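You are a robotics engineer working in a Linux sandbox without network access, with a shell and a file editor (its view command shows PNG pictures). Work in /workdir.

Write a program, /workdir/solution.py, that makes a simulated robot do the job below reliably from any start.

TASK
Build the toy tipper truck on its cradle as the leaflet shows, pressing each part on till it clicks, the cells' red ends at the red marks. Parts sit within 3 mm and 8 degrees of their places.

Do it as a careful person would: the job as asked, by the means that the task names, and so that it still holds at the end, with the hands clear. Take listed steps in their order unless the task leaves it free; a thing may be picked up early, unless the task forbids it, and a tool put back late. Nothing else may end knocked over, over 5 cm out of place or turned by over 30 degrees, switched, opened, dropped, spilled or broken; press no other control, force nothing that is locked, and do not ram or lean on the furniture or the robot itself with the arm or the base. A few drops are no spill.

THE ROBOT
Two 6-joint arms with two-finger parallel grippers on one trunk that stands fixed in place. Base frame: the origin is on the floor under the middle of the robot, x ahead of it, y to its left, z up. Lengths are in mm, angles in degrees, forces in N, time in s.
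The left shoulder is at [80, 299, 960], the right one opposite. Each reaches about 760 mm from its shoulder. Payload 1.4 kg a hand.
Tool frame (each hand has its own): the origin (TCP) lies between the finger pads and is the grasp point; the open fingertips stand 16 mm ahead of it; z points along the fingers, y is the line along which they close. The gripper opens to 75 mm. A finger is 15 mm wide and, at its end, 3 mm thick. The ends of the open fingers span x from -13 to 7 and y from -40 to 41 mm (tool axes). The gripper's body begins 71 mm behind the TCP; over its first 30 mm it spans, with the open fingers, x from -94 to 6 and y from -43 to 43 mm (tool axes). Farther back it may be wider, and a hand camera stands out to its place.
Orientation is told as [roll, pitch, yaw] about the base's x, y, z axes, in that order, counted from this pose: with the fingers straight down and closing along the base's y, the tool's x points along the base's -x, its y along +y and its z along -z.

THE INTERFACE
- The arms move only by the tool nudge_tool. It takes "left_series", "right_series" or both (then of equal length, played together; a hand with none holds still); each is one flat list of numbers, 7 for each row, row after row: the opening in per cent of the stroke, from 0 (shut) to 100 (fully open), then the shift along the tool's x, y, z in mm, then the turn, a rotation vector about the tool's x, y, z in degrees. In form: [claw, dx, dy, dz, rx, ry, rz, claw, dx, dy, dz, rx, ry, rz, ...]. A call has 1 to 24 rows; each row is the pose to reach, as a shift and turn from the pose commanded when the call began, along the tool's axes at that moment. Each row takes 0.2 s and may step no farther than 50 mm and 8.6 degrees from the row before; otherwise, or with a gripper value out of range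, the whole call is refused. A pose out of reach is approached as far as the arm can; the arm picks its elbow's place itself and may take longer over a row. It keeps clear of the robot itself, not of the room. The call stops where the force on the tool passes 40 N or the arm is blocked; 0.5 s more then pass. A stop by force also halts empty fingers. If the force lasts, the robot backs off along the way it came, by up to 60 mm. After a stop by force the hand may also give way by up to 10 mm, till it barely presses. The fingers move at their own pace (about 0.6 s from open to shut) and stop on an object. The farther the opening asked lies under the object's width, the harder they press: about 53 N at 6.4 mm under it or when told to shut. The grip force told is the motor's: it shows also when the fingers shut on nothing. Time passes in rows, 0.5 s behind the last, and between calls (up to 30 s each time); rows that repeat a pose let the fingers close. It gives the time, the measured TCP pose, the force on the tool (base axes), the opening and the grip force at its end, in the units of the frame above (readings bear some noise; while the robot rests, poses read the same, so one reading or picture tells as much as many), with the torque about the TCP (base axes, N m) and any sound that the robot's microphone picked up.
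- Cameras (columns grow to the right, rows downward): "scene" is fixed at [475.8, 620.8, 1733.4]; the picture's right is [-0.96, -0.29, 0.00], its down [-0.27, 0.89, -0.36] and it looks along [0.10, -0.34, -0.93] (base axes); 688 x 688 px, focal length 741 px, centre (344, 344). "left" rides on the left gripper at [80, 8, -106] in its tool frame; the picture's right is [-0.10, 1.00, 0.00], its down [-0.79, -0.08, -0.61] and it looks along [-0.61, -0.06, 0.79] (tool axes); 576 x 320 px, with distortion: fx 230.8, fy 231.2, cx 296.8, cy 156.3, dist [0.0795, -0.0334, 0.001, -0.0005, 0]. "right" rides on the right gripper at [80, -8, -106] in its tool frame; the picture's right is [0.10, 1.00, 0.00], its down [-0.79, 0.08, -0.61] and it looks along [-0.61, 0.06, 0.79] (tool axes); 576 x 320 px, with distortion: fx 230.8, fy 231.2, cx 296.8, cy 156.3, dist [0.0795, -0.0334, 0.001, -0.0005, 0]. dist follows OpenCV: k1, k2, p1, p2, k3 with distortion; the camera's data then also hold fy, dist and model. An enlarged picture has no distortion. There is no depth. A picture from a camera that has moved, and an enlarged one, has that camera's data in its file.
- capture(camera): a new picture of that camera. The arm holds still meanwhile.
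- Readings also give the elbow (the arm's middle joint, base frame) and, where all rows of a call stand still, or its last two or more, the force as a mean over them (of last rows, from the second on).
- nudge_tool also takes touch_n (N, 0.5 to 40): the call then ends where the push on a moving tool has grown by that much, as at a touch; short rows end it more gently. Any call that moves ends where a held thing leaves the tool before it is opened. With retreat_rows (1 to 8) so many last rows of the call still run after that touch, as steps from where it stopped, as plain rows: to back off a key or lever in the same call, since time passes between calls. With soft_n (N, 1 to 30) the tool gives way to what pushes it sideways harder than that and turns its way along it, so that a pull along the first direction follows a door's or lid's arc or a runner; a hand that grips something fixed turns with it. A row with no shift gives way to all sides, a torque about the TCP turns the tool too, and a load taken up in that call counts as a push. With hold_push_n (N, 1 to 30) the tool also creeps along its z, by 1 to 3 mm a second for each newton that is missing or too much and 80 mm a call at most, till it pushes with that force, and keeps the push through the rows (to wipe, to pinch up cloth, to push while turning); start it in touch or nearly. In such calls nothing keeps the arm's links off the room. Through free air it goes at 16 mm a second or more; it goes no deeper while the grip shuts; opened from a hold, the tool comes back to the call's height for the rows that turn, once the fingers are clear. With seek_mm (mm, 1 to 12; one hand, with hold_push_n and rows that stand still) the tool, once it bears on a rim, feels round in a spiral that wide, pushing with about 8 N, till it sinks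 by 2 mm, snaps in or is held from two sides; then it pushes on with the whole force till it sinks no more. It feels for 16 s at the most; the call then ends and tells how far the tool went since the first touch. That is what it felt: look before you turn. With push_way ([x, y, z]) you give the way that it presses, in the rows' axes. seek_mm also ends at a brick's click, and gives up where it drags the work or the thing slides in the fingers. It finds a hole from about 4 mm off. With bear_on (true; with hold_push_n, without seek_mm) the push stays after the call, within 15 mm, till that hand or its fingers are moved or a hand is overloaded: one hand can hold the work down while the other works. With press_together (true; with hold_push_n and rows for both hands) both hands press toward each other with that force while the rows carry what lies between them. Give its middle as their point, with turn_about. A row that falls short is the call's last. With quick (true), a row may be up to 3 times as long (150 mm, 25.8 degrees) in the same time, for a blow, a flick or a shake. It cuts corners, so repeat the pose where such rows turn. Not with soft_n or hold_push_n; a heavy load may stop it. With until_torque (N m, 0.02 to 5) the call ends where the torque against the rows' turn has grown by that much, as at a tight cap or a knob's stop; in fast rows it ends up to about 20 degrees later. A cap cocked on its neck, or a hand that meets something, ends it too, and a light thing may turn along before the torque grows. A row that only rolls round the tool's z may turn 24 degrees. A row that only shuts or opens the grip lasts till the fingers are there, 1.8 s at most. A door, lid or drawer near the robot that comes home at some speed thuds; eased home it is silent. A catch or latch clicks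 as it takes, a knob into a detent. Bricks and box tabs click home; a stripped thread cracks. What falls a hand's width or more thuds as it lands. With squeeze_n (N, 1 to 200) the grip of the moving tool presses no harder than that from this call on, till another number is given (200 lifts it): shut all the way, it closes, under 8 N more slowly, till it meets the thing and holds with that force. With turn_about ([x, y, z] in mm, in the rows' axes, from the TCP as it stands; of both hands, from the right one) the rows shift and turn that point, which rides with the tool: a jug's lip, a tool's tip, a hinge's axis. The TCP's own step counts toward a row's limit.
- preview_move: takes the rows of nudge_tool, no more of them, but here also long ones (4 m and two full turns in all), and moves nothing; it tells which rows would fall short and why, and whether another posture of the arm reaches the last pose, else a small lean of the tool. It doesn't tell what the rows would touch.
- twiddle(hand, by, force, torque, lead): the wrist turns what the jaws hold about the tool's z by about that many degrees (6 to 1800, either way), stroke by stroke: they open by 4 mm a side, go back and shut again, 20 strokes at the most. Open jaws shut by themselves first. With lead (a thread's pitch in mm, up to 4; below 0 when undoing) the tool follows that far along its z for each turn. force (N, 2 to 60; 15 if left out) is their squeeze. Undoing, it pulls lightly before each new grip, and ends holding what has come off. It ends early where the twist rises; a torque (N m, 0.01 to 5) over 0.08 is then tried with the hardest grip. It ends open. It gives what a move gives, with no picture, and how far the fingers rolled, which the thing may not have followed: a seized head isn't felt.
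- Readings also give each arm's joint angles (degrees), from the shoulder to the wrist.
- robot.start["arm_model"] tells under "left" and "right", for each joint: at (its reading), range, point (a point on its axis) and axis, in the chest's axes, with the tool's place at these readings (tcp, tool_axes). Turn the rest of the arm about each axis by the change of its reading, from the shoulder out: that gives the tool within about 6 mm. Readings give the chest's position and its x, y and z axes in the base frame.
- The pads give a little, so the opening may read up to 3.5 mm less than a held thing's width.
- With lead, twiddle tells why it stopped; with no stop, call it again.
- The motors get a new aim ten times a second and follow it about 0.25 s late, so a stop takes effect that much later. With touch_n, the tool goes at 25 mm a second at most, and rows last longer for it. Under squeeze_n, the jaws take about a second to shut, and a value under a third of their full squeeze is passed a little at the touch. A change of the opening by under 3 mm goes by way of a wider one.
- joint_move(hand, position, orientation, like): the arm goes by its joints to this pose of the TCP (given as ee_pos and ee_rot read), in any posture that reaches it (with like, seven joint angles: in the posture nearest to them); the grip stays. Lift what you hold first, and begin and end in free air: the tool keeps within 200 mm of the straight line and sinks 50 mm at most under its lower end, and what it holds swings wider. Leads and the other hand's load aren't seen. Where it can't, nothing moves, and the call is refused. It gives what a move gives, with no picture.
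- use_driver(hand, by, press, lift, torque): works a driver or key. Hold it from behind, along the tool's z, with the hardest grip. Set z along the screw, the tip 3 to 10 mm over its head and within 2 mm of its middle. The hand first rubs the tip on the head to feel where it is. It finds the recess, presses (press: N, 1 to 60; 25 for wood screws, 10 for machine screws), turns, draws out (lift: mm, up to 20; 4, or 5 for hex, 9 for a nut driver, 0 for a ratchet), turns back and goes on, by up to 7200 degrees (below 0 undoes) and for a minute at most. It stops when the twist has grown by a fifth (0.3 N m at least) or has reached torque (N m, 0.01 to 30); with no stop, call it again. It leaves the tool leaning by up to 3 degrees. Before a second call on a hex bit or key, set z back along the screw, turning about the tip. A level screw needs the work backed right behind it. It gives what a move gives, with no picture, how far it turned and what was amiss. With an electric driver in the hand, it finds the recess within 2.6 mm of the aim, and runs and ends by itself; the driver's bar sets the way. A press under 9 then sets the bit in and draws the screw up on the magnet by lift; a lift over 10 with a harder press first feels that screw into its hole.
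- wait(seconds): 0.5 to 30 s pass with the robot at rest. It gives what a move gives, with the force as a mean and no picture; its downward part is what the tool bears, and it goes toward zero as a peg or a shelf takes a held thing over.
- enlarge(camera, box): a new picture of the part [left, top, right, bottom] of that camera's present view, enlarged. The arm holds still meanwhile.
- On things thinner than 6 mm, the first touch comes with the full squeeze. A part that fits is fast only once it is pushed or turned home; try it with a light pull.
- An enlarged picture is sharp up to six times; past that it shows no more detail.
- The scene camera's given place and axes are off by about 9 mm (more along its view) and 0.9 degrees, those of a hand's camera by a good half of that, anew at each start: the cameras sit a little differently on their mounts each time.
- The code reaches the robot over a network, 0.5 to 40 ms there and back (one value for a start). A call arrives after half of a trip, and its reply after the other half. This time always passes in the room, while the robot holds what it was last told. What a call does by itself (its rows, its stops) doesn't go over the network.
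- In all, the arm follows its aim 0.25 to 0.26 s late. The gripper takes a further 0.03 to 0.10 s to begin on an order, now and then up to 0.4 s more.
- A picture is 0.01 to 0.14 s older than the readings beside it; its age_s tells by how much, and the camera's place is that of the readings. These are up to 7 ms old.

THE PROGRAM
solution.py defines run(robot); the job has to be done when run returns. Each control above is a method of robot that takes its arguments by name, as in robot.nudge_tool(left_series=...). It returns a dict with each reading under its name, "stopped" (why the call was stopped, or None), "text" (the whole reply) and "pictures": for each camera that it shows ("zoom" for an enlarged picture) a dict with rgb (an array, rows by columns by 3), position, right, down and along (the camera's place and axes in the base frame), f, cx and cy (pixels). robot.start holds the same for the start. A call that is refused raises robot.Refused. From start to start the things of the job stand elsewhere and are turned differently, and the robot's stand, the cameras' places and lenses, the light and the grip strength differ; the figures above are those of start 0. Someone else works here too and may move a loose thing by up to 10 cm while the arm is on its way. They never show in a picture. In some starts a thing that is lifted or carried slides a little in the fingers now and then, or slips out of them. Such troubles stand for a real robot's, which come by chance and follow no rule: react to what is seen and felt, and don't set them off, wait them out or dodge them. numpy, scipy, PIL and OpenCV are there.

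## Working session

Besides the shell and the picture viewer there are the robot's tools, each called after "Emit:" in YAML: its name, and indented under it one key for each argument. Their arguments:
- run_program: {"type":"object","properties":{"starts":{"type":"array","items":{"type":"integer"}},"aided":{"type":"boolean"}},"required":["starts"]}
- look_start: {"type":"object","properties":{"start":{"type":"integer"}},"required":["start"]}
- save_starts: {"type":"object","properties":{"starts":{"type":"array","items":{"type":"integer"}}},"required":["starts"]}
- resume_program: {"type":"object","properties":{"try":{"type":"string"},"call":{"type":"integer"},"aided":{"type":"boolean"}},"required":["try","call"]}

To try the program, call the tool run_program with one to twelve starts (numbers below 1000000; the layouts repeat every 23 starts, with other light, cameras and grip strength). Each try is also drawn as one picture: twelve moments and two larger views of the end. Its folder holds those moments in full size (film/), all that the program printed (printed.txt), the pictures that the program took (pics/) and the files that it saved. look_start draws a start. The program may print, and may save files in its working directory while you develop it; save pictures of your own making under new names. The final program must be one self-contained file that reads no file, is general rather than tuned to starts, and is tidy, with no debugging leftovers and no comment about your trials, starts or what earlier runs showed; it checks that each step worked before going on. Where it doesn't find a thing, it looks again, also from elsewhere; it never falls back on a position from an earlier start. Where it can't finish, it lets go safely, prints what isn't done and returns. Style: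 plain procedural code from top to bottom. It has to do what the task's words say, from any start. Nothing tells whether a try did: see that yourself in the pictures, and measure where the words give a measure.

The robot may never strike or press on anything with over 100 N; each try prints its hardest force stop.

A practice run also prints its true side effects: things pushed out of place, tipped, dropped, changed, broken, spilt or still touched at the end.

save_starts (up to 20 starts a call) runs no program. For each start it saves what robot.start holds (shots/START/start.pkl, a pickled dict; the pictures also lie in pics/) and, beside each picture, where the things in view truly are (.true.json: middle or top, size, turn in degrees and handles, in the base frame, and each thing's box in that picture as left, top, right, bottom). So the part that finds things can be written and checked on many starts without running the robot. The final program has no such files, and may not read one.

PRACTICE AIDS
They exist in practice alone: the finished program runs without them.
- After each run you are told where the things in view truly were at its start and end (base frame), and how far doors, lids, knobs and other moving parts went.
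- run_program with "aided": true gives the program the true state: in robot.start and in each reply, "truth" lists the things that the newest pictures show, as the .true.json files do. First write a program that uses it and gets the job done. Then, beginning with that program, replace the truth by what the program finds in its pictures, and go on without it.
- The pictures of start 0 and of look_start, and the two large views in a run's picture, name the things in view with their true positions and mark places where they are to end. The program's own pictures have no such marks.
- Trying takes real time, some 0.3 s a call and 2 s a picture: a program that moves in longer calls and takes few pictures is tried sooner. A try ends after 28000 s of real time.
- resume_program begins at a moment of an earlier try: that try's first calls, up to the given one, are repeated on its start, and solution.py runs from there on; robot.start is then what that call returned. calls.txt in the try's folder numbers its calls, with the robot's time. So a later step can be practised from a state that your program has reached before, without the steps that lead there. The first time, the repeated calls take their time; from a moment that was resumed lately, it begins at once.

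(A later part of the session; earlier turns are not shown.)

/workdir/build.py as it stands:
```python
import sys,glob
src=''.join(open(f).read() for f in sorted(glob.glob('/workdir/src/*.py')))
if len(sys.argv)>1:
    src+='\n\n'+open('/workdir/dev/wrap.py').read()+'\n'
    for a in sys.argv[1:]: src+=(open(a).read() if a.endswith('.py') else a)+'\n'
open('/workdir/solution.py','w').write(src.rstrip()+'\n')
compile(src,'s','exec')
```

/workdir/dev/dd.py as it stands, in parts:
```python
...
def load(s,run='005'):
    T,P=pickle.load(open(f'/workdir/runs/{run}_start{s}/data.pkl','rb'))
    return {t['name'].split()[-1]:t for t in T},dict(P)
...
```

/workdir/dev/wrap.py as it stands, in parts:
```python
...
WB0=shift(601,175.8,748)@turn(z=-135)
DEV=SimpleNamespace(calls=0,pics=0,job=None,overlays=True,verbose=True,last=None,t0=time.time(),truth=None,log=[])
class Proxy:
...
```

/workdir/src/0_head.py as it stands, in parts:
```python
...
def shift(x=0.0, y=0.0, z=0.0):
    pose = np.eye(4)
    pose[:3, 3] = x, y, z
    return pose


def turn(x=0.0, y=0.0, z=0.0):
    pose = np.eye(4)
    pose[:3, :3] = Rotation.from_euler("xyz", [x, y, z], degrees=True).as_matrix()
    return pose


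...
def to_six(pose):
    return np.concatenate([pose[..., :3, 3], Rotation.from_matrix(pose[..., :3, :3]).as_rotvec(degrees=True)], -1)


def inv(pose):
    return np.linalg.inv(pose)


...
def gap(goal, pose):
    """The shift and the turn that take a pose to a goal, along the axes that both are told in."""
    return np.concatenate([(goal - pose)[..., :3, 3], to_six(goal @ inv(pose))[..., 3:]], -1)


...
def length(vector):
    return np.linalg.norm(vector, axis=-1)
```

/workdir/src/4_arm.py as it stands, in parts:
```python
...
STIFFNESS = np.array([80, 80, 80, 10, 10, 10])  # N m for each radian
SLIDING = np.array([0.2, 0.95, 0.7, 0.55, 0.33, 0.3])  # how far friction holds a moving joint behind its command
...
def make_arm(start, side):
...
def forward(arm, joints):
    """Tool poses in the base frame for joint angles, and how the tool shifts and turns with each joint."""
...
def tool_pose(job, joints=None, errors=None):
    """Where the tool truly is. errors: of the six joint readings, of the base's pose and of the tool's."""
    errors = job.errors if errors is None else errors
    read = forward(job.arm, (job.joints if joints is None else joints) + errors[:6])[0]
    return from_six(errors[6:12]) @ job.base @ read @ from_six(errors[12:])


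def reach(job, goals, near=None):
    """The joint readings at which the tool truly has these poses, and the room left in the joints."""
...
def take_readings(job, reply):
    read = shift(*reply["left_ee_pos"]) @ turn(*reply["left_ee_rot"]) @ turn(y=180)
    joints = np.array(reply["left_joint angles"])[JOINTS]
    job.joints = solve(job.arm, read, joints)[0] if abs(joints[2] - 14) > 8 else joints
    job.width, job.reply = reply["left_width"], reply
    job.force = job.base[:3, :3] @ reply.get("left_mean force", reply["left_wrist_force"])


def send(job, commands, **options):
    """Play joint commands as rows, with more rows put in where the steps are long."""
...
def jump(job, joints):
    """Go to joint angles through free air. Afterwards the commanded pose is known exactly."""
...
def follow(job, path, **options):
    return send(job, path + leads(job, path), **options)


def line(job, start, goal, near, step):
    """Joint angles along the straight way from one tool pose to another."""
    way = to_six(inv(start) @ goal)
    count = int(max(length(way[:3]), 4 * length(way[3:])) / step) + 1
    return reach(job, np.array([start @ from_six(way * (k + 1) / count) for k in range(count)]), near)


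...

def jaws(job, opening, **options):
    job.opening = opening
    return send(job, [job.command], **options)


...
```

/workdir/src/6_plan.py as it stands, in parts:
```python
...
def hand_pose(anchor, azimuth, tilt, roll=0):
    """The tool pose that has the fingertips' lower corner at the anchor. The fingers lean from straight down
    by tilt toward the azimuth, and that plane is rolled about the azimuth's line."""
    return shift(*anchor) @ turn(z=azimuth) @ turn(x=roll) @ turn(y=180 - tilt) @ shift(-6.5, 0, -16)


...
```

Emit:
run_program:
  starts: [0]

```text
start 0: the program ran to its end; ended at 161 s after 123 calls; force stops 0; side effects: none; picture: runs/013_start0/film.png
truly, at the start (base frame, mm): truck chassis middle [546.0, 263.0, 765.0], turned -135.0 degrees; drive gearbox middle [512.0, 330.0, 759.0], turned -40.0 degrees; front axle middle [423.0, 254.0, 755.0], turned -51.0 degrees; truck wheel middle [439.0, 73.0, 776.0], turned -135.0 degrees; truck wheel middle [382.0, 17.0, 776.0], turned -135.0 degrees; truck wheel middle [482.0, 30.0, 776.0], turned -135.0 degrees; truck wheel middle [425.0, -26.0, 776.0], turned -135.0 degrees; pen cell middle [365.0, 169.0, 761.0], turned -135.0 degrees; pen cell middle [393.0, 142.0, 761.0], turned -135.0 degrees; battery cover middle [600.0, 417.0, 758.0], turned -133.0 degrees; truck cab middle [681.0, 368.0, 776.0], turned -128.0 degrees; roof beacon middle [770.0, 439.0, 756.0], turned -136.0 degrees; tipper bed middle [786.0, 354.0, 769.0], turned -135.0 degrees
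truly, at the end (base frame, mm): truck chassis middle [546.0, 263.0, 765.0], turned -135.0 degrees; drive gearbox middle [512.0, 330.0, 759.0], turned -40.0 degrees; front axle middle [423.0, 254.0, 755.0], turned -51.0 degrees; truck wheel middle [439.0, 73.0, 776.0], turned -135.0 degrees; truck wheel middle [382.0, 17.0, 776.0], turned -135.0 degrees; truck wheel middle [482.0, 30.0, 776.0], turned -135.0 degrees; truck wheel middle [425.0, -26.0, 776.0], turned -135.0 degrees; pen cell middle [365.0, 169.0, 761.0], turned -135.0 degrees; pen cell middle [393.0, 142.0, 761.0], turned -135.0 degrees; battery cover middle [600.0, 417.0, 758.0], turned -133.0 degrees; truck cab middle [681.0, 368.0, 776.0], turned -128.0 degrees; roof beacon middle [770.0, 439.0, 756.0], turned -136.0 degrees; tipper bed middle [786.0, 354.0, 769.0], turned -135.0 degrees; truck leaflet middle [748.0, 79.0, 881.0], turned -136.0 degrees; toy motor middle [788.0, -67.0, 758.0], turned -151.0 degrees; toy motor middle [721.0, -130.0, 758.0], turned -134.0 degrees
[11.46 21.46 96.95 21.03 88.12 -2.31] [ 0.17  0.7   0.25 -0.35 -0.29 -0.28] [-0.06 -0.06  0.05  0.07 -0.02  0.01]
[ 22.75  54.93  54.09  54.49 124.74  62.56] [ 0.13  0.76 -0.38  0.24  0.37  0.06] [-0.03  0.08 -0.17  0.2   0.    0.1 ]
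1 1.5 1 [ 0.42  0.29  0.27  0.3   0.23 -0.3  -0.4  -0.36] other 3.53
1 3 1 [ 0.11 -0.08  0.12  0.26  0.26 -0.03 -0.23 -0.19] other 3.59
1 2 3 [ 0.08  0.09  0.13  0.12  0.19 -0.19 -0.15 -0.31] other 1.61
3 1.5 1 [ 0.41 -0.48 -0.03  0.44 -0.54 -0.99 -1.62 -2.29] other 6.22
3 3 1 [-1.33 -0.18 -0.43 -0.02 -0.33 -1.02 -0.38 -1.58] other 3.47
3 2 3 [-0.39 -0.68  0.12 -0.42 -0.23 -0.52  0.02  0.04] other 2.57
4 1.5 1 [ 0.42  0.01  0.38 -0.22  0.35 -1.07 -0.53 -0.79] other 4.32
4 3 1 [-0.23 -0.16  0.51  0.28 -0.04 -0.91 -0.62 -0.63] other 2.14
4 2 3 [ 0.97  0.   -0.37 -0.36  0.39 -0.75 -0.01 -0.52] other 4.47
5 1.5 1 [ 0.48  0.3   0.39  0.38  0.37 -0.59 -0.45 -0.39] other 3.37
5 3 1 [ 0.14  0.65  0.43  0.43  0.43 -0.4  -0.39 -0.64] other 4.28
5 2 3 [ 0.33  0.48  0.39  0.7   0.59 -0.59 -0.5  -0.62] other 2.32
2 1.5 1 [ 0.74  0.99  1.5   1.29  1.45 -0.97 -0.74 -0.47] other 6.46
2 3 1 [ 1.17  1.42  1.17  1.71  1.16 -0.31 -0.38 -0.88] other 3.6
2 2 3 [ 1.41  1.25  1.87  1.81  2.15 -0.23  0.11 -0.54] other 3.3
```

```bash
cd /workdir; cat > dev/r.py <<'E'
def run(robot):
    robot=Proxy(robot);arm=make_arm(robot.start,'left');np.set_printoptions(precision=2,formatter={'float':lambda x:f'{x:5.2f}'})
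    job=SimpleNamespace(robot=robot,arm=arm,base=inv(WB0),errors=np.zeros(18),opening=40,held=None,in_hand=None,things=[])
    take_readings(job,robot.start);job.command=job.joints;rng=np.random.default_rng(0);out=[]
    r=robot.start;R=shift(*r['right_ee_pos'])@turn(*r['right_ee_rot'])@turn(y=180);d=to_six(inv(R)@shift(260,-250,1020)@turn(y=180))
    robot.nudge_tool(right_series=[float(x) for k in range(1,8) for x in [100,*d*k/7]])
    jump(job,reach(job,hand_pose((30,-60,160),120,40))[0])
    q0=reach(job,hand_pose((30,0,95),180,38))[0];follow(job,[q0])
    def meas(tag):
        r=robot.wait(seconds=4);take_readings(job,r);J=forward(arm,job.joints)[1]
        F=np.array(r.get('left_mean force',r['left_wrist_force']));M=np.array(r.get('left_mean torque',r['left_wrist_torque']))
        tau=np.degrees(J[:3]).T@F/1000+J[3:].T@M
        print(f'{tag:7s} q',job.joints-q0,'lead',job.command-job.joints,'wrench',-np.degrees(tau/STIFFNESS));out.append((tag,job.joints,job.command,{k:v for k,v in r.items() if k!='pictures'}));return r
    print([k for k in meas('there') if k.startswith('left')])
    jump(job,job.joints);meas('jump');q0=job.joints
    for j in range(5):
        c=q0.copy();c[j]+=.8*SLIDING[j];send(job,[c]);meas(f'lead{j+1}')
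    send(job,[q0]);meas('zero')
    for name,j,amp,hold in (('j5',4,4,1),('j5',4,4,1),('j3',2,3,1),('j3',2,3,1),('j3hold',2,3,4),('j3hold',2,3,4),('j2',1,3,1),('j2',1,3,1)):
        for k in range(3):
            b=q0.copy();b[j]-=amp;send(job,[b,b]+[q0]*hold)
        meas(name)
    jump(job,q0);meas('jump')
    pickle.dump(out,open('out.pkl','wb'))
E
python3 build.py dev/r.py
```

```text
(no output)
```

Emit:
run_program:
  starts: [0]

```text
start 0: the program ran to its end; ended at 120 s after 52 calls; force stops 0; side effects: none; picture: runs/014_start0/film.png
truly, at the start (base frame, mm): truck chassis middle [546.0, 263.0, 765.0], turned -135.0 degrees; drive gearbox middle [512.0, 330.0, 759.0], turned -40.0 degrees; front axle middle [423.0, 254.0, 755.0], turned -51.0 degrees; truck wheel middle [439.0, 73.0, 776.0], turned -135.0 degrees; truck wheel middle [382.0, 17.0, 776.0], turned -135.0 degrees; truck wheel middle [482.0, 30.0, 776.0], turned -135.0 degrees; truck wheel middle [425.0, -26.0, 776.0], turned -135.0 degrees; pen cell middle [365.0, 169.0, 761.0], turned -135.0 degrees; pen cell middle [393.0, 142.0, 761.0], turned -135.0 degrees; battery cover middle [600.0, 417.0, 758.0], turned -133.0 degrees; truck cab middle [681.0, 368.0, 776.0], turned -128.0 degrees; roof beacon middle [770.0, 439.0, 756.0], turned -136.0 degrees; tipper bed middle [786.0, 354.0, 769.0], turned -135.0 degrees
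truly, at the end (base frame, mm): truck chassis middle [546.0, 263.0, 765.0], turned -135.0 degrees; drive gearbox middle [512.0, 330.0, 759.0], turned -40.0 degrees; front axle middle [423.0, 254.0, 755.0], turned -51.0 degrees; truck wheel middle [439.0, 73.0, 776.0], turned -135.0 degrees; truck wheel middle [382.0, 17.0, 776.0], turned -135.0 degrees; truck wheel middle [482.0, 30.0, 776.0], turned -135.0 degrees; truck wheel middle [425.0, -26.0, 776.0], turned -135.0 degrees; pen cell middle [365.0, 169.0, 761.0], turned -135.0 degrees; pen cell middle [393.0, 142.0, 761.0], turned -135.0 degrees; battery cover middle [600.0, 417.0, 758.0], turned -133.0 degrees; truck cab middle [681.0, 368.0, 776.0], turned -128.0 degrees; roof beacon middle [770.0, 439.0, 756.0], turned -136.0 degrees; tipper bed middle [786.0, 354.0, 769.0], turned -135.0 degrees; truck leaflet middle [748.0, 79.0, 881.0], turned -136.0 degrees; toy motor middle [788.0, -67.0, 758.0], turned -151.0 degrees; toy motor middle [750.0, -111.0, 758.0], turned 32.0 degrees
there   q [ 0.05  0.80 -1.54  1.30 -0.21  0.19] lead [ 0.15  0.15  0.84 -0.75  0.54  0.11] wrench [ 0.10 -0.18 -0.36 -2.49 -0.15  0.45]
['left_ee_pos', 'left_ee_rot', 'left_wrist_force', 'left_mean force', 'left_wrist_torque', 'left_width', 'left_grip_force', 'left_joint angles', 'left_elbow']
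jump    q [-0.05  0.75 -1.71  1.42 -0.26  0.14] lead [ 0.09  0.05  0.17 -0.12  0.04  0.05] wrench [-0.01  0.04  0.05  0.22  0.02 -0.07]
lead1   q [ 0.05  0.03 -0.07  0.11  0.03  0.00] lead [ 0.11 -0.03  0.07 -0.11 -0.03 -0.00] wrench [ 0.10 -0.11 -0.19 -1.22 -0.14  0.11]
lead2   q [-0.01 -0.04  0.70 -0.52 -0.05 -0.09] lead [ 0.01  0.80 -0.70  0.52  0.05  0.09] wrench [ 0.01  0.19  0.18  0.89 -0.12 -0.24]
lead3   q [-0.02  0.12  0.82 -0.15  0.01  0.03] lead [ 0.02 -0.12 -0.26  0.15 -0.01 -0.03] wrench [-0.08  0.12  0.23  1.56  0.10 -0.31]
lead4   q [-0.01  0.09  0.66  0.09  0.03 -0.01] lead [ 0.01 -0.09 -0.66  0.35 -0.03  0.01] wrench [ 0.13 -0.27 -0.31 -1.65 -0.09  0.25]
lead5   q [-0.01 -0.09  1.04 -0.81  0.06 -0.00] lead [ 0.01  0.09 -1.04  0.81  0.20  0.00] wrench [-0.10  0.13  0.29  2.12  0.43 -0.42]
zero    q [-0.01  0.03  0.28  0.08  0.05 -0.03] lead [ 0.01 -0.03 -0.28 -0.08 -0.05  0.03] wrench [ 0.06 -0.16 -0.22 -1.29  0.01  0.36]
j5      q [ 0.04 -0.02 -0.54  0.39 -0.19  0.01] lead [-0.04  0.02  0.54 -0.39  0.19 -0.01] wrench [-0.06  0.09  0.13  0.66  0.07  0.00]
j5      q [-0.01 -0.10  0.61 -0.26 -0.23 -0.03] lead [ 0.01  0.10 -0.61  0.26  0.23  0.03] wrench [ 0.01 -0.12 -0.18 -1.07  0.14  0.16]
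j3      q [-0.02 -0.06  0.75 -0.39 -0.10 -0.01] lead [ 0.02  0.06 -0.75  0.39  0.10  0.01] wrench [-0.09  0.16  0.28  1.69  0.18 -0.24]
j3      q [ 0.07  0.32 -0.66  0.25 -0.15  0.16] lead [-0.07 -0.32  0.66 -0.25  0.15 -0.16] wrench [-0.05  0.17  0.23  1.30  0.07 -0.31]
j3hold  q [ 0.01 -0.00  0.01 -0.36 -0.04 -0.03] lead [-0.01  0.00 -0.01  0.36  0.04  0.03] wrench [-0.07  0.15  0.26  1.65  0.18 -0.28]
j3hold  q [ 0.07  0.13 -0.40  0.21 -0.03  0.03] lead [-0.07 -0.13  0.40 -0.21  0.03 -0.03] wrench [-0.04  0.06  0.16  1.14  0.13 -0.34]
j2      q [ 0.05 -1.53  0.54 -0.19 -0.16 -0.08] lead [-0.05  1.53 -0.54  0.19  0.16  0.08] wrench [ 0.03  0.18  0.05 -0.34 -0.30  0.11]
j2      q [-0.01 -1.63  0.86 -0.48 -0.08 -0.01] lead [ 0.01  1.63 -0.86  0.48  0.08  0.01] wrench [ 0.06  0.11 -0.03 -0.80 -0.25  0.25]
jump    q [ 0.01 -0.95  0.65 -0.34 -0.05  0.04] lead [-0.01  0.95 -0.65  0.34  0.05 -0.04] wrench [ 0.03 -0.04 -0.19 -1.51 -0.14  0.19]
```

```bash
cd /workdir; head -3 runs/014_start0/printed.txt
```

```text
there   q [ 0.05  0.80 -1.54  1.30 -0.21  0.19] lead [ 0.15  0.15  0.84 -0.75  0.54  0.11] wrench [ 0.10 -0.18 -0.36 -2.49 -0.15  0.45]
['left_ee_pos', 'left_ee_rot', 'left_wrist_force', 'left_mean force', 'left_wrist_torque', 'left_width', 'left_grip_force', 'left_joint angles', 'left_elbow']
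jump    q [-0.05  0.75 -1.71  1.42 -0.26  0.14] lead [ 0.09  0.05  0.17 -0.12  0.04  0.05] wrench [-0.01  0.04  0.05  0.22  0.02 -0.07]
```

```bash
cd /workdir; python3 - <<'E'
import pickle,numpy as np
for t,q,c,r in pickle.load(open('runs/014_start0/out.pkl','rb')): print(f'{t:7s}',r['left_joint angles'],r['left_ee_pos'],r['left_ee_rot'],r['left_mean force'],r['left_wrist_torque'])
log,m=pickle.load(open('runs/007_start0/data.pkl','rb'))
np.set_printoptions(suppress=True,precision=2,linewidth=200)
for l in log:
    if l[0] in('step2','wait'): print(l[0],l[1][1:4],l[3]['left_joint angles'][1:5],l[3]['left_ee_pos'],l[3]['left_wrist_force'])
E
```

```text
there   [22.8, 55.7, 0.0, 52.5, 55.8, 124.5, 62.7] [576.4, 150.1, 859.2] [0.4, -37.6, 44.8] [-1.75, 0.8, -0.14] [-0.01, -0.01, -0.01]
jump    [22.7, 55.7, 0.0, 52.4, 55.9, 124.5, 62.7] [576.9, 150.7, 860.4] [0.3, -37.6, 44.9] [0.17, -0.1, 0.08] [0.0, 0.01, 0.01]
lead1   [22.8, 55.7, 0.0, 52.3, 56.0, 124.5, 62.7] [576.6, 150.4, 860.4] [0.4, -37.6, 44.8] [-0.8, 0.47, -0.14] [-0.01, 0.0, 0.02]
lead2   [22.7, 55.7, 0.0, 52.9, 55.6, 124.5, 62.7] [576.0, 151.0, 857.5] [0.5, -37.5, 44.7] [0.41, -0.1, 0.34] [-0.02, -0.04, 0.0]
lead3   [22.7, 55.6, 0.0, 53.5, 55.6, 124.5, 62.7] [574.0, 152.1, 855.2] [1.2, -37.3, 44.4] [1.05, -0.55, 0.1] [0.01, 0.0, 0.01]
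lead4   [22.7, 55.7, 0.0, 53.2, 56.0, 124.5, 62.7] [573.8, 152.2, 856.2] [1.3, -37.3, 44.3] [-0.96, 0.6, -0.5] [0.0, 0.01, 0.01]
lead5   [22.7, 55.6, 0.0, 53.3, 55.2, 124.5, 62.7] [575.9, 151.4, 856.5] [0.5, -37.6, 44.8] [1.4, -0.66, 0.0] [-0.04, 0.0, -0.01]
zero    [22.7, 55.7, 0.0, 52.7, 56.0, 124.5, 62.7] [575.5, 151.6, 858.7] [0.8, -37.5, 44.6] [-0.79, 0.46, -0.25] [-0.01, 0.01, -0.03]
j5      [22.8, 55.7, 0.0, 51.8, 56.4, 124.3, 62.8] [577.4, 149.5, 862.9] [0.0, -37.5, 45.0] [0.61, -0.34, 0.22] [0.02, 0.05, 0.0]
j5      [22.7, 55.7, 0.0, 52.7, 55.8, 124.3, 62.7] [575.4, 150.7, 858.1] [0.5, -37.3, 44.7] [-0.81, 0.27, -0.19] [-0.02, -0.01, -0.01]
j3      [22.7, 55.6, 0.0, 53.1, 55.6, 124.4, 62.8] [575.4, 151.2, 857.3] [0.6, -37.4, 44.7] [1.31, -0.64, 0.23] [0.01, 0.05, 0.01]
j3      [22.8, 55.8, 0.0, 52.0, 55.9, 124.3, 62.8] [577.9, 149.1, 860.6] [0.0, -37.5, 45.1] [0.94, -0.46, 0.32] [0.0, 0.03, 0.03]
j3hold  [22.7, 55.7, 0.0, 52.3, 55.7, 124.4, 62.8] [578.1, 150.0, 860.6] [-0.1, -37.7, 45.1] [1.17, -0.52, 0.2] [-0.01, 0.02, 0.0]
j3hold  [22.8, 55.8, 0.0, 51.9, 56.2, 124.4, 62.8] [577.3, 149.7, 861.1] [0.2, -37.6, 44.9] [0.88, -0.43, 0.04] [0.0, 0.03, 0.04]
j2      [22.8, 54.2, 0.0, 52.8, 55.9, 124.4, 62.7] [577.5, 149.5, 871.3] [-1.1, -37.9, 45.6] [-0.32, 0.17, 0.55] [0.01, 0.0, 0.0]
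j2      [22.7, 54.0, 0.0, 53.3, 55.4, 124.4, 62.7] [577.7, 150.2, 870.9] [-1.2, -38.0, 45.8] [-0.54, 0.33, 0.45] [0.0, 0.02, -0.01]
jump    [22.7, 54.6, 0.0, 53.2, 55.5, 124.5, 62.7] [577.0, 150.4, 865.8] [-0.5, -37.8, 45.4] [-1.18, 0.41, 0.08] [0.0, -0.02, 0.01]
step2 [53.74 56.84 55.26] [54.8, 0.0, 56.3, 55.4] [566.4, 165.9, 845.6] [3.0, -1.1, 0.3]
step2 [53.74 56.99 55.26] [54.5, 0.0, 57.1, 55.1] [564.1, 166.5, 843.9] [0.8, -1.1, -1.0]
step2 [53.74 57.14 55.26] [54.5, 0.0, 56.8, 55.8] [563.0, 167.5, 844.8] [0.2, 0.5, 0.0]
step2 [53.74 57.29 55.26] [54.5, 0.0, 56.9, 55.5] [563.6, 166.4, 844.9] [-0.7, 1.4, -0.3]
step2 [53.74 57.44 55.26] [54.5, 0.0, 56.9, 55.5] [563.7, 166.7, 845.1] [1.3, -0.1, -0.1]
step2 [53.74 57.2  55.26] [54.5, 0.0, 56.9, 55.5] [563.8, 166.9, 845.0] [0.8, 0.3, -1.3]
step2 [53.74 56.96 55.26] [54.4, 0.0, 56.9, 55.1] [565.3, 166.8, 845.9] [4.4, -1.7, -0.2]
step2 [53.74 56.72 55.26] [54.5, 0.0, 57.0, 55.3] [564.2, 166.9, 844.8] [0.7, 1.0, -0.5]
step2 [53.74 56.48 55.26] [54.5, 0.0, 56.5, 55.4] [565.9, 166.4, 847.1] [0.0, -0.2, 0.5]
step2 [53.74 56.24 55.26] [54.4, 0.0, 56.3, 55.3] [567.3, 165.9, 848.7] [0.9, -0.6, -0.9]
step2 [53.74 56.   55.26] [54.5, 0.0, 55.8, 55.7] [567.6, 166.1, 850.3] [-0.4, 0.4, -1.2]
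step2 [53.74 55.76 55.26] [54.4, 0.0, 55.8, 55.4] [568.8, 165.7, 850.9] [0.3, -0.1, -0.3]
step2 [53.74 55.52 55.26] [54.4, 0.0, 55.7, 55.3] [569.8, 165.5, 851.8] [1.6, 0.1, -0.5]
step2 [53.74 55.28 55.26] [54.4, 0.0, 55.6, 55.4] [569.8, 165.4, 852.2] [1.0, -0.8, -0.1]
step2 [53.74 55.52 55.26] [54.2, 0.0, 56.0, 54.9] [570.3, 165.5, 852.0] [0.6, -0.5, 0.0]
step2 [53.74 55.76 55.26] [54.2, 0.0, 55.8, 55.4] [569.3, 165.1, 852.4] [0.7, -0.5, -0.8]
step2 [53.74 56.   55.26] [54.3, 0.0, 55.8, 55.3] [569.3, 164.9, 852.3] [0.4, 0.1, 0.5]
step2 [53.74 56.24 55.26] [54.3, 0.0, 56.3, 55.1] [568.3, 166.5, 850.1] [-0.2, 0.0, -0.6]
step2 [53.74 56.48 55.26] [54.2, 0.0, 56.3, 55.1] [568.2, 165.6, 850.3] [0.8, -1.1, -0.3]
step2 [53.74 56.72 55.26] [54.2, 0.0, 56.3, 55.3] [567.7, 166.6, 850.1] [-0.6, -0.5, -0.2]
step2 [53.74 56.96 55.26] [54.2, 0.0, 56.5, 55.2] [566.9, 166.2, 849.4] [1.7, -0.3, 0.3]
step2 [53.74 57.2  55.26] [54.3, 0.0, 56.8, 55.5] [564.2, 166.7, 847.4] [-0.1, 0.3, -0.2]
step2 [53.74 57.44 55.26] [54.3, 0.0, 56.8, 55.7] [564.1, 167.7, 847.5] [-0.1, -0.1, -0.7]
wait [53.74 54.84 55.26] [54.1, 0.0, 54.4, 55.8] [574.4, 164.4, 861.1] [-0.9, 0.8, -0.7]
wait [53.74 54.84 55.26] [54.1, 0.0, 54.3, 55.8] [574.5, 164.3, 861.3] [-1.2, -0.2, -0.5]
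wait [53.74 54.84 55.26] [54.1, 0.0, 54.3, 55.8] [574.7, 164.3, 861.4] [-0.3, 1.2, 0.3]
```

```bash
cd /workdir; grep -E '^(zero|tiny|j2|inch)' runs/008_start0/printed.txt | cut -c1-110 | awk 'NR<=26 || NR>36'
```

```text
zero 6.5 [-0.07  1.16 -0.49  0.35 -0.43 -0.3 ] [31.11 -1.56 90.9 ] [1.2, -34.2, 44.0]
zero 7.3 [-0.07  1.16 -0.49  0.35 -0.43 -0.3 ] [31.11 -1.56 91.  ] [1.2, -34.2, 44.0]
zero 8.0 [-0.07  1.16 -0.49  0.35 -0.43 -0.3 ] [31.11 -1.56 91.  ] [1.2, -34.2, 44.0]
zero 8.7 [-0.07  1.16 -0.49  0.35 -0.43 -0.3 ] [31.04 -1.63 91.  ] [1.2, -34.2, 44.0]
zero 9.5 [-0.07  1.16 -0.49  0.35 -0.43 -0.3 ] [31.04 -1.63 91.  ] [1.2, -34.2, 44.0]
zero 10.2 [-0.07  1.16 -0.39  0.35 -0.43 -0.3 ] [31.04 -1.63 91.1 ] [1.2, -34.2, 44.0]
tiny 10.9 [-0.07  1.16 -0.39  0.35 -0.43 -0.3 ] [31.04 -1.63 91.1 ] [1.2, -34.2, 44.0]
tiny 11.7 [-0.07  1.16 -0.39  0.35 -0.43 -0.3 ] [31.11 -1.7  91.1 ] [1.2, -34.2, 44.0]
tiny 12.4 [-0.06  1.16 -0.39  0.35 -0.42 -0.3 ] [31.11 -1.7  91.1 ] [1.2, -34.2, 44.0]
tiny 13.1 [-0.06  1.16 -0.39  0.35 -0.42 -0.3 ] [31.11 -1.7  91.2 ] [1.2, -34.2, 44.0]
tiny 13.9 [-0.07  1.16 -0.39  0.35 -0.42 -0.3 ] [31.11 -1.7  91.2 ] [1.2, -34.2, 44.0]
tiny 14.6 [-0.06  1.16 -0.39  0.35 -0.42 -0.3 ] [31.11 -1.7  91.2 ] [1.2, -34.2, 44.0]
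tiny 15.3 [-0.06  1.16 -0.39  0.35 -0.42 -0.3 ] [31.11 -1.7  91.2 ] [1.2, -34.2, 44.0]
tiny 16.1 [-0.07  1.16 -0.39  0.35 -0.42 -0.3 ] [31.11 -1.7  91.3 ] [1.2, -34.2, 44.0]
tiny 16.8 [-0.07  1.06 -0.39  0.35 -0.42 -0.31] [31.11 -1.7  91.3 ] [1.2, -34.2, 44.0]
tiny 17.5 [-0.07  1.06 -0.39  0.35 -0.42 -0.3 ] [31.11 -1.7  91.3 ] [1.2, -34.2, 44.0]
j2 18.3 [-0.07  0.76  0.01 -0.15 -0.42 -0.3 ] [30.83 -1.56 90.2 ] [1.1, -34.3, 44.1]
j2 19.0 [-0.17  1.06 -0.09  0.15 -0.42 -0.3 ] [30.83 -2.12 90.6 ] [1.2, -34.2, 44.1]
j2 19.7 [-0.07  0.66 -0.09 -0.15 -0.42 -0.3 ] [30.62 -1.06 91.1 ] [0.9, -34.3, 44.3]
j2 20.5 [-0.07  0.96 -0.09  0.35 -0.42 -0.2 ] [31.89 -2.19 91.1 ] [1.3, -34.1, 44.0]
j2 21.2 [-0.07  0.66 -0.09 -0.05 -0.42 -0.2 ] [31.04 -1.34 91.2 ] [0.9, -34.3, 44.2]
j2 21.9 [-0.07  0.96 -0.19  0.45 -0.42 -0.2 ] [31.89 -2.33 91.4 ] [1.3, -34.1, 44.1]
j2 22.7 [-0.07  0.66 -0.09  0.05 -0.42 -0.2 ] [31.11 -1.27 91.6 ] [0.9, -34.3, 44.3]
j2 23.4 [-0.07  0.96 -0.49  0.45 -0.42 -0.2 ] [31.18 -1.2  92.8 ] [1.0, -34.3, 44.3]
j2 24.1 [-0.07  0.66 -0.19 -0.15 -0.42 -0.2 ] [30.83 -0.42 92.  ] [0.7, -34.4, 44.4]
j2 24.9 [-0.07  0.96 -0.19  0.15 -0.42 -0.2 ] [31.32 -1.2  92.  ] [0.9, -34.3, 44.2]
inch 91.9 [-0.07  0.03 -0.66  0.65 -0.23 -0.  ] [ 30.19   0.64 101.4 ] [-0.2, -34.8, 45.1]
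inch 92.7 [ 0.03  0.1  -0.72  0.65 -0.23  0.1 ] [ 30.33   1.06 100.4 ] [-0.2, -34.8, 45.1]
inch 93.4 [ 0.03  0.06 -0.89  0.85 -0.23  0.1 ] [ 30.83   1.27 100.3 ] [-0.2, -34.8, 45.0]
inch 94.1 [ 0.03  0.03 -1.05  0.94 -0.23  0.1 ] [ 30.55   1.41 100.1 ] [-0.3, -34.8, 45.1]
inch 94.9 [ 0.03 -0.01 -1.21  0.94 -0.23  0.1 ] [ 30.48   2.05 100.2 ] [-0.4, -34.9, 45.2]
inch 95.6 [ 0.03 -0.04 -0.57  0.64 -0.23  0.1 ] [31.32  0.49 96.8 ] [-0.1, -34.7, 45.0]
inch 96.3 [ 0.03 -0.08 -0.73  0.83 -0.23  0.1 ] [30.97  0.42 96.9 ] [-0.1, -34.8, 45.0]
inch 97.1 [ 0.13 -0.12 -0.88  0.93 -0.23  0.1 ] [31.4   1.56 96.6 ] [-0.3, -34.8, 45.0]
inch 97.8 [ 0.03 -0.16 -0.94  0.72 -0.23  0.1 ] [30.62  2.05 96.7 ] [-0.6, -34.9, 45.3]
inch 98.5 [ 0.03 -0.2  -0.79  0.71 -0.23  0.1 ] [30.62  1.63 95.3 ] [-0.5, -34.9, 45.2]
inch 99.3 [ 0.03 -0.24 -0.34  0.5  -0.23  0.1 ] [30.9   0.64 92.5 ] [-0.2, -34.8, 45.1]
inch 100.0 [ 0.03 -0.29 -0.48  0.59 -0.23  0.1 ] [30.97  1.13 92.5 ] [-0.4, -34.8, 45.1]
inch 100.8 [ 0.03 -0.33 -0.63  0.78 -0.23  0.1 ] [30.97  1.41 92.5 ] [-0.4, -34.9, 45.2]
inch 101.5 [ 0.03 -0.37 -0.07  0.37 -0.23  0.1 ] [31.32  0.35 89.3 ] [-0.2, -34.8, 45.1]
inch 102.2 [ 0.03 -0.42 -0.22  0.56 -0.23  0.1 ] [30.9   0.07 88.9 ] [-0.2, -34.8, 45.1]
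```

```bash
cd /workdir; python3 - <<'E'
s=open('src/4_arm.py').read()
s=s.replace('''def jaws(''','''def settle(job, goal, way, within, step=7):
    """Come to a pose along a way, anew and with a corrected lead till the tool is that near to the way's line.
    Gives the lead of the commands over the joints."""
    path = line(job, shift(*-26 * way) @ goal, goal, job.joints, step)[0]
    moving = abs(path[-1] - path[0]) > 1.5 * SLIDING
    lead = 0.7 * SLIDING * np.sign(path[-1] - path[0])
    for gain in (1, 0.7, 0.5, 0.5, 0.5, 0.5):
        miss = path[-1] - job.joints
        resting = np.where(abs(miss) > 0.2 * SLIDING, np.sign(miss) * SLIDING, (job.command - job.joints).clip(-SLIDING, SLIDING))
        lead = np.where(moving, lead, resting)
        send(job, np.vstack([path[0], path]) + lead)
        miss = gap(goal, tool_pose(job))[:3]
        if length(np.cross(miss, way)) < within and abs(miss @ way) < 2:
            break
        lead = lead + gain * (path[-1] - job.joints)
    return lead


def jaws(''')
open('src/4_arm.py','w').write(s)
E
cat > dev/r.py <<'E'
def run(robot):
    robot=Proxy(robot);arm=make_arm(robot.start,'left');np.set_printoptions(precision=1,formatter={'float':lambda x:f'{x:4.1f}'})
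    job=SimpleNamespace(robot=robot,arm=arm,base=inv(WB0),errors=np.zeros(18),opening=40,held=None,in_hand=None,things=[])
    take_readings(job,robot.start);job.command=job.joints;rng=np.random.default_rng(0);out=[];D=np.array([0,0,-1.])
    r=robot.start;R=shift(*r['right_ee_pos'])@turn(*r['right_ee_rot'])@turn(y=180);d=to_six(inv(R)@shift(260,-250,1020)@turn(y=180))
    robot.nudge_tool(right_series=[float(x) for k in range(1,8) for x in [100,*d*k/7]])
    jump(job,reach(job,hand_pose((30,-60,160),120,40))[0])
    for p,way in ((hand_pose((60,0,75),180,35),D),(hand_pose((-60,0,75),180,50),D),(hand_pose((60,-150,55),180,25),D),(hand_pose((60,-30,80),90,25),np.array([0,1.,0]))):
        for step in (7,3.5):
            E=[]
            for t in range(7):
                g=shift(*rng.normal(size=3)*[3,3,1])@p;follow(job,[reach(job,shift(*-way*14+rng.normal(size=3)*3)@g)[0]]);n=DEV.calls
                lead=settle(job,g,way,.7,step);n=DEV.calls-n;e=gap(g,tool_pose(job))[:3]
                h=shift(*way*5)@g;send(job,[reach(job,h,job.joints)[0]+lead]);e2=gap(h,tool_pose(job))[:3]
                path=line(job,shift(*-26*way)@h,h,job.joints,step)[0];send(job,np.vstack([path[0],path])+lead);e3=gap(h,tool_pose(job))[:3]
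                E.append(np.r_[n,e,e2,e3])
            E=np.array(E);print(job.joints.round(),step,'n',E[:,0].astype(int),'rms',np.sqrt((E[:,1:]**2).mean(0)).reshape(3,3).tolist().__repr__()[:0],*np.sqrt((E[:,1:]**2).mean(0)).reshape(3,3),'lead',lead)
E
python3 build.py dev/r.py
```

```text
(no output)
```

Emit:
run_program:
  starts: [0]

```text
start 0: the program ran to its end; ended at 673 s after 403 calls; force stops 0; side effects: none; picture: runs/015_start0/film.png
truly, at the start (base frame, mm): truck chassis middle [546.0, 263.0, 765.0], turned -135.0 degrees; drive gearbox middle [512.0, 330.0, 759.0], turned -40.0 degrees; front axle middle [423.0, 254.0, 755.0], turned -51.0 degrees; truck wheel middle [439.0, 73.0, 776.0], turned -135.0 degrees; truck wheel middle [382.0, 17.0, 776.0], turned -135.0 degrees; truck wheel middle [482.0, 30.0, 776.0], turned -135.0 degrees; truck wheel middle [425.0, -26.0, 776.0], turned -135.0 degrees; pen cell middle [365.0, 169.0, 761.0], turned -135.0 degrees; pen cell middle [393.0, 142.0, 761.0], turned -135.0 degrees; battery cover middle [600.0, 417.0, 758.0], turned -133.0 degrees; truck cab middle [681.0, 368.0, 776.0], turned -128.0 degrees; roof beacon middle [770.0, 439.0, 756.0], turned -136.0 degrees; tipper bed middle [786.0, 354.0, 769.0], turned -135.0 degrees
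truly, at the end (base frame, mm): truck chassis middle [546.0, 263.0, 765.0], turned -135.0 degrees; drive gearbox middle [512.0, 330.0, 759.0], turned -40.0 degrees; front axle middle [419.0, 305.0, 755.0], turned -53.0 degrees; truck wheel middle [439.0, 73.0, 776.0], turned -135.0 degrees; truck wheel middle [382.0, 17.0, 776.0], turned -135.0 degrees; truck wheel middle [482.0, 30.0, 776.0], turned -135.0 degrees; truck wheel middle [425.0, -26.0, 776.0], turned -135.0 degrees; pen cell middle [365.0, 169.0, 761.0], turned -135.0 degrees; pen cell middle [393.0, 142.0, 761.0], turned -135.0 degrees; battery cover middle [600.0, 417.0, 758.0], turned -133.0 degrees; truck cab middle [681.0, 368.0, 776.0], turned -128.0 degrees; roof beacon middle [770.0, 439.0, 756.0], turned -136.0 degrees; tipper bed middle [786.0, 354.0, 769.0], turned -135.0 degrees; truck leaflet middle [748.0, 79.0, 881.0], turned -136.0 degrees; toy motor middle [788.0, -67.0, 758.0], turned -151.0 degrees; toy motor middle [721.0, -130.0, 758.0], turned -134.0 degrees
[25.0 54.0 59.0 53.0 123.0 66.0] 7 n [6 6 6 6 1 6 6] rms  [ 0.8  1.2  2.3] [ 1.0  1.0  3.6] [ 0.9  1.4  4.4] lead [ 0.2 -0.7  0.6 -0.5  0.4 -0.2]
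[25.0 57.0 56.0 54.0 123.0 66.0] 3.5 n [6 6 4 6 4 6 6] rms  [ 1.1  1.0  3.9] [ 1.0  0.7  2.5] [ 1.1  0.9  3.5] lead [ 0.1  0.8  0.4 -0.4  0.2  0.3]
[17.0 60.0 54.0 36.0 133.0 51.0] 7 n [6 1 6 6 6 6 6] rms  [ 1.2  1.4  2.9] [ 0.8  0.7  2.5] [ 1.1  0.9  2.7] lead [-0.1  0.7 -0.1 -0.2  0.2 -0.2]
[17.0 60.0 56.0 35.0 133.0 51.0] 3.5 n [6 6 6 6 6 2 2] rms  [ 1.3  0.9  2.7] [ 1.1  0.7  4.1] [ 1.1  0.8  4.0] lead [-0.1  0.9  0.7 -0.7  0.3 -0.3]
[13.0 29.0 108.0 30.0 111.0 56.0] 7 n [6 5 3 2 3 5 1] rms  [ 0.3  0.4  0.7] [ 0.7  0.6  0.8] [ 0.8  0.5  1.3] lead [ 0.2  0.7  0.5 -0.4  0.3  0.3]
[13.0 31.0 105.0 31.0 111.0 55.0] 3.5 n [3 6 3 2 3 2 3] rms  [ 0.2  0.3  1.0] [ 0.3  0.4  1.1] [ 0.6  0.6  0.9] lead [ 0.2  0.6  0.6 -0.7  0.3 -0.3]
[15.0 45.0 73.0 40.0 78.0 -27.0] 7 n [1 1 4 5 1 6 6] rms  [ 0.6  1.0  0.4] [ 0.5  0.7  0.9] [ 0.7  0.8  0.8] lead [ 0.2  0.7 -0.3  0.1  0.0  0.3]
[15.0 43.0 77.0 38.0 78.0 -27.0] 3.5 n [2 4 2 2 1 3 2] rms  [ 0.4  0.6  0.3] [ 0.7  0.7  0.6] [ 0.5  0.7  0.7] lead [ 0.2  0.5  0.1 -0.1  0.5  0.4]
```

```bash
cd /workdir; grep -E '^(down)' runs/008_start0/printed.txt | cut -c1-110; python3 - <<'E'
import pickle,numpy as np
np.set_printoptions(suppress=True,precision=2,linewidth=200)
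log,m=pickle.load(open('runs/007_start0/data.pkl','rb'))
for tag in('step1','step3'):
    L=[l for l in log if l[0]==tag];q0=np.array(L[0][3]['left_joint angles'])[[1,3,4]]
    for j in range(3): print(tag,'q',j+2,' '.join(f"{np.array(l[3]['left_joint angles'])[[1,3,4]][j]-L[0][1][1+j]:5.1f}" for l in L))
    j=int(tag[-1]);print(tag,'cmd',' '.join(f'{l[1][j]-L[0][1][j]:5.1f}' for l in L))
    print(tag,'Fx ',' '.join(f"{l[3]['left_wrist_force'][0]:5.1f}" for l in L))
E
```

```text
down2_0 40.1 [ 0.03  0.76 -1.29  0.75 -0.33 -0.1 ] [30.41  1.27 98.9 ] [0.1, -34.6, 44.8]
down2_0 42.0 [ 0.13  0.76 -1.69  1.15 -0.33  0.1 ] [ 31.32   2.47 100.8 ] [0.0, -34.6, 44.9]
down2_0 43.9 [ 0.03  0.76 -1.09  0.95 -0.33 -0.  ] [30.9   0.07 97.7 ] [0.5, -34.4, 44.7]
down2_0 45.7 [-0.07  0.66 -1.39  1.05 -0.33 -0.  ] [ 29.84   0.85 100.5 ] [0.2, -34.6, 44.9]
down2_4 48.4 [ 0.03  0.56 -0.59  0.55 -0.33 -0.  ] [31.54 -0.14 97.3 ] [0.4, -34.5, 44.7]
down2_4 51.1 [-0.07  0.46 -0.79  0.55 -0.33 -0.  ] [29.77  0.35 99.3 ] [0.1, -34.6, 45.0]
down2_4 53.8 [-0.07  0.46 -1.29  0.85 -0.33 -0.  ] [ 30.26   1.41 101.6 ] [-0.1, -34.7, 45.0]
down2_4 56.5 [ 0.03  0.36 -0.89  0.55 -0.33 -0.  ] [ 30.48   1.48 100.7 ] [-0.1, -34.7, 45.0]
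down8_0 59.7 [-0.07  0.36 -0.99  0.85 -0.33 -0.  ] [ 30.19   0.64 101.  ] [0.0, -34.6, 45.0]
down8_0 62.8 [-0.07  0.36 -0.99  0.65 -0.33 -0.  ] [ 30.19   1.2  100.8 ] [-0.1, -34.7, 45.1]
down8_0 66.0 [ 0.03  0.36 -0.59  0.55 -0.33 -0.  ] [30.69 -0.   99.  ] [0.1, -34.6, 44.9]
down8_0 69.1 [-0.07  0.26 -0.89  0.85 -0.33 -0.  ] [ 30.48   0.49 100.9 ] [0.1, -34.6, 44.9]
down20_0 74.7 [ 0.03  0.26 -0.69  0.65 -0.33 -0.  ] [ 30.9    0.64 100.8 ] [0.0, -34.7, 44.9]
down20_0 80.2 [ 0.03  0.26 -0.49  0.55 -0.33  0.1 ] [30.9   0.21 99.8 ] [0.1, -34.6, 44.9]
down20_0 85.7 [ 0.03  0.16 -0.99  0.85 -0.33 -0.  ] [ 30.62   1.2  103.1 ] [-0.2, -34.8, 45.1]
down20_0 91.2 [ 0.03  0.16 -1.09  0.85 -0.23 -0.  ] [ 30.26   1.41 103.4 ] [-0.2, -34.8, 45.1]
step1 q 2  -1.1  -1.0  -0.8  -0.5  -0.4  -0.0  -0.1  -0.2  -0.2  -0.4  -1.0  -1.5  -2.0  -2.4  -2.4  -2.3  -2.4  -2.3  -1.7  -1.7  -1.1  -0.6  -0.2
step1 q 3   0.1   0.1   0.4   0.4   0.4  -0.3  -0.3   0.1   0.1  -0.0  -0.0  -0.1   0.1   0.2   0.2   0.2   0.2   0.2  -0.0   0.4   0.2   0.3   0.3
step1 q 4  -0.2  -0.2  -0.3  -0.4  -0.4   0.4   0.2  -0.2   0.1   0.2   0.0   0.1  -0.1  -0.1  -0.2  -0.1  -0.4  -0.2   0.1  -0.5  -0.3  -0.2  -0.1
step1 cmd   0.0   0.1   0.3   0.4   0.6   0.2  -0.3  -0.7  -1.2  -1.6  -2.0  -2.5  -2.9  -3.4  -2.9  -2.5  -2.0  -1.6  -1.2  -0.7  -0.3   0.2   0.6
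step1 Fx   -0.4  -0.2  -1.1  -3.0  -0.6  -2.7   0.8   0.7   0.7   0.0   1.1   1.1   2.2  -2.2   0.4  -1.2   0.2   0.1  -1.9   0.2  -0.4   0.8  -3.1
step3 q 2   0.5   0.5   0.5   0.5   0.5   0.5   0.5   0.5   0.5   0.5   0.6   0.5   0.5   0.5   0.5   0.5   0.5   0.5   0.5   0.5   0.4   0.5   0.5
step3 q 3  -0.3  -0.3   0.2  -0.0  -0.0  -0.0  -0.1  -0.1  -0.5  -0.4  -0.6  -0.6  -0.7  -0.7  -0.7  -0.5  -0.2  -0.0   0.1  -0.1  -0.1   0.3  -0.6
step3 q 4  -0.1   0.0  -0.1   0.5   0.5   0.5   0.4   0.4   0.4  -0.1   0.0  -0.5  -0.4  -0.4  -0.4  -0.6  -0.6  -0.3  -0.3   0.3   0.3   0.0   1.1
step3 cmd   0.0   0.1   0.3   0.4   0.6   0.4   0.2   0.1  -0.1  -0.3  -0.5  -0.7  -0.8  -1.0  -0.8  -0.7  -0.5  -0.3  -0.1   0.1   0.2   0.4   0.6
step3 Fx    1.4   0.4   1.0  -1.1   0.9  -0.6   0.0   0.4   2.3  -0.3  -0.9   0.9  -0.3   1.1  -0.5   0.9  -0.7  -0.6   0.6  -1.4   1.6   0.0  -1.8
```

```bash
cd /workdir; python3 - <<'E'
import pickle,numpy as np
np.set_printoptions(suppress=True,precision=2,linewidth=200)
log,m=pickle.load(open('runs/007_start0/data.pkl','rb'));I=[0,1,3,4,5,6]
for tag in('step5','step0'):
    L=[l for l in log if l[0]==tag];k=int(tag[-1])
    for j in sorted({1,2,3,k}): print(tag,'q',j+1,' '.join(f"{np.array(l[3]['left_joint angles'])[I][j]-L[0][1][j]:4.1f}" for l in L))
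    print(tag,'cmd',' '.join(f'{l[1][k]-L[0][1][k]:4.1f}' for l in L))
    print(tag,'Fx ',' '.join(f"{l[3]['left_wrist_force'][0]:4.1f}" for l in L))
    print(tag,'dt ',' '.join(f"{b[3]['clock']-a[3]['clock']:4.1f}" for a,b in zip(L,L[1:])))
E
```

```text
step5 q 2  0.4  0.4  0.4  0.4  0.4  0.4  0.4  0.4  0.4  0.3  0.4  0.4  0.4  0.4  0.4  0.4  0.4  0.4  0.4  0.4  0.4  0.4  0.3
step5 q 3 -0.4 -0.4 -0.4 -0.4 -0.4 -0.4 -0.4 -0.4 -0.4  0.1  0.1  0.1  0.1  0.1  0.1  0.1  0.1  0.1  0.1  0.1  0.1  0.1  0.1
step5 q 4  0.1  0.1  0.1  0.1  0.1  0.1  0.1  0.1  0.1 -0.3 -0.3 -0.3 -0.3 -0.3 -0.3 -0.2 -0.3 -0.3 -0.3 -0.3 -0.3 -0.3 -0.3
step5 q 6 -0.5 -0.0 -0.0  0.2  0.2  0.2  0.2  0.2  0.2 -0.3 -0.3 -0.3 -0.6 -0.6 -0.6 -0.6 -0.6 -0.6 -0.2 -0.2 -0.2  0.1  0.1
step5 cmd  0.0  0.1  0.3  0.4  0.6  0.4  0.3  0.1 -0.0 -0.2 -0.4 -0.5 -0.7 -0.8 -0.7 -0.5 -0.4 -0.2 -0.0  0.1  0.3  0.4  0.6
step5 Fx   0.4 -0.4  0.7  0.9 -0.1  0.2  0.7  2.5  1.2  2.7  1.4  1.8  2.3  0.4  0.4 -1.0 -0.5 -0.1  1.0 -0.1  0.2 -0.5  1.2
step5 dt   0.7  0.7  0.8  0.7  0.7  0.8  0.7  0.7  0.8  0.7  0.7  0.8  0.7  0.8  0.7  0.7  0.8  0.7  0.7  0.8  0.7  0.7
step0 q 1 -0.4  0.0  0.0  0.2  0.3  0.3  0.3  0.3  0.2  0.1  0.0  0.0 -0.1 -0.2 -0.2 -0.2 -0.1  0.0  0.1  0.1  0.1  0.2  0.4
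step0 q 2 -0.5 -0.5 -0.5 -0.6 -0.5 -0.5 -0.5 -0.5 -0.5 -0.5 -0.5 -0.5 -0.5 -0.5 -0.5 -0.5 -0.5 -0.4 -0.4 -0.4 -0.4 -0.4 -0.4
step0 q 3 -0.1 -0.2 -0.2  0.3  0.2  0.2  0.5  0.5  0.5  0.5  0.5  0.4  0.4  0.4  0.5  0.4  0.4  0.3  0.2  0.2  0.2 -0.0 -0.0
step0 q 4  0.1  0.1  0.1 -0.3 -0.3 -0.3 -0.3 -0.3 -0.3 -0.2 -0.2 -0.1 -0.2 -0.2 -0.2 -0.1 -0.1  0.0  0.1  0.1  0.1  0.3  0.3
step0 cmd  0.0  0.1  0.3  0.4  0.6  0.5  0.4  0.3  0.2  0.1 -0.0 -0.1 -0.2 -0.3 -0.2 -0.1 -0.0  0.1  0.2  0.3  0.4  0.5  0.6
step0 Fx  -1.3 -0.8 -2.1  2.2  0.1 -0.2 -1.5  0.0  0.9 -2.6 -0.2  0.2 -1.1  0.0 -0.6 -1.3 -0.8 -2.1 -1.5 -2.7 -1.2 -0.6 -0.9
step0 dt   0.7  0.8  0.7  0.7  0.7  0.9  0.7  0.8  0.8  0.7  0.8  0.7  0.7  0.8  0.7  0.7  0.8  0.7  0.7  0.8  0.7  0.7
```

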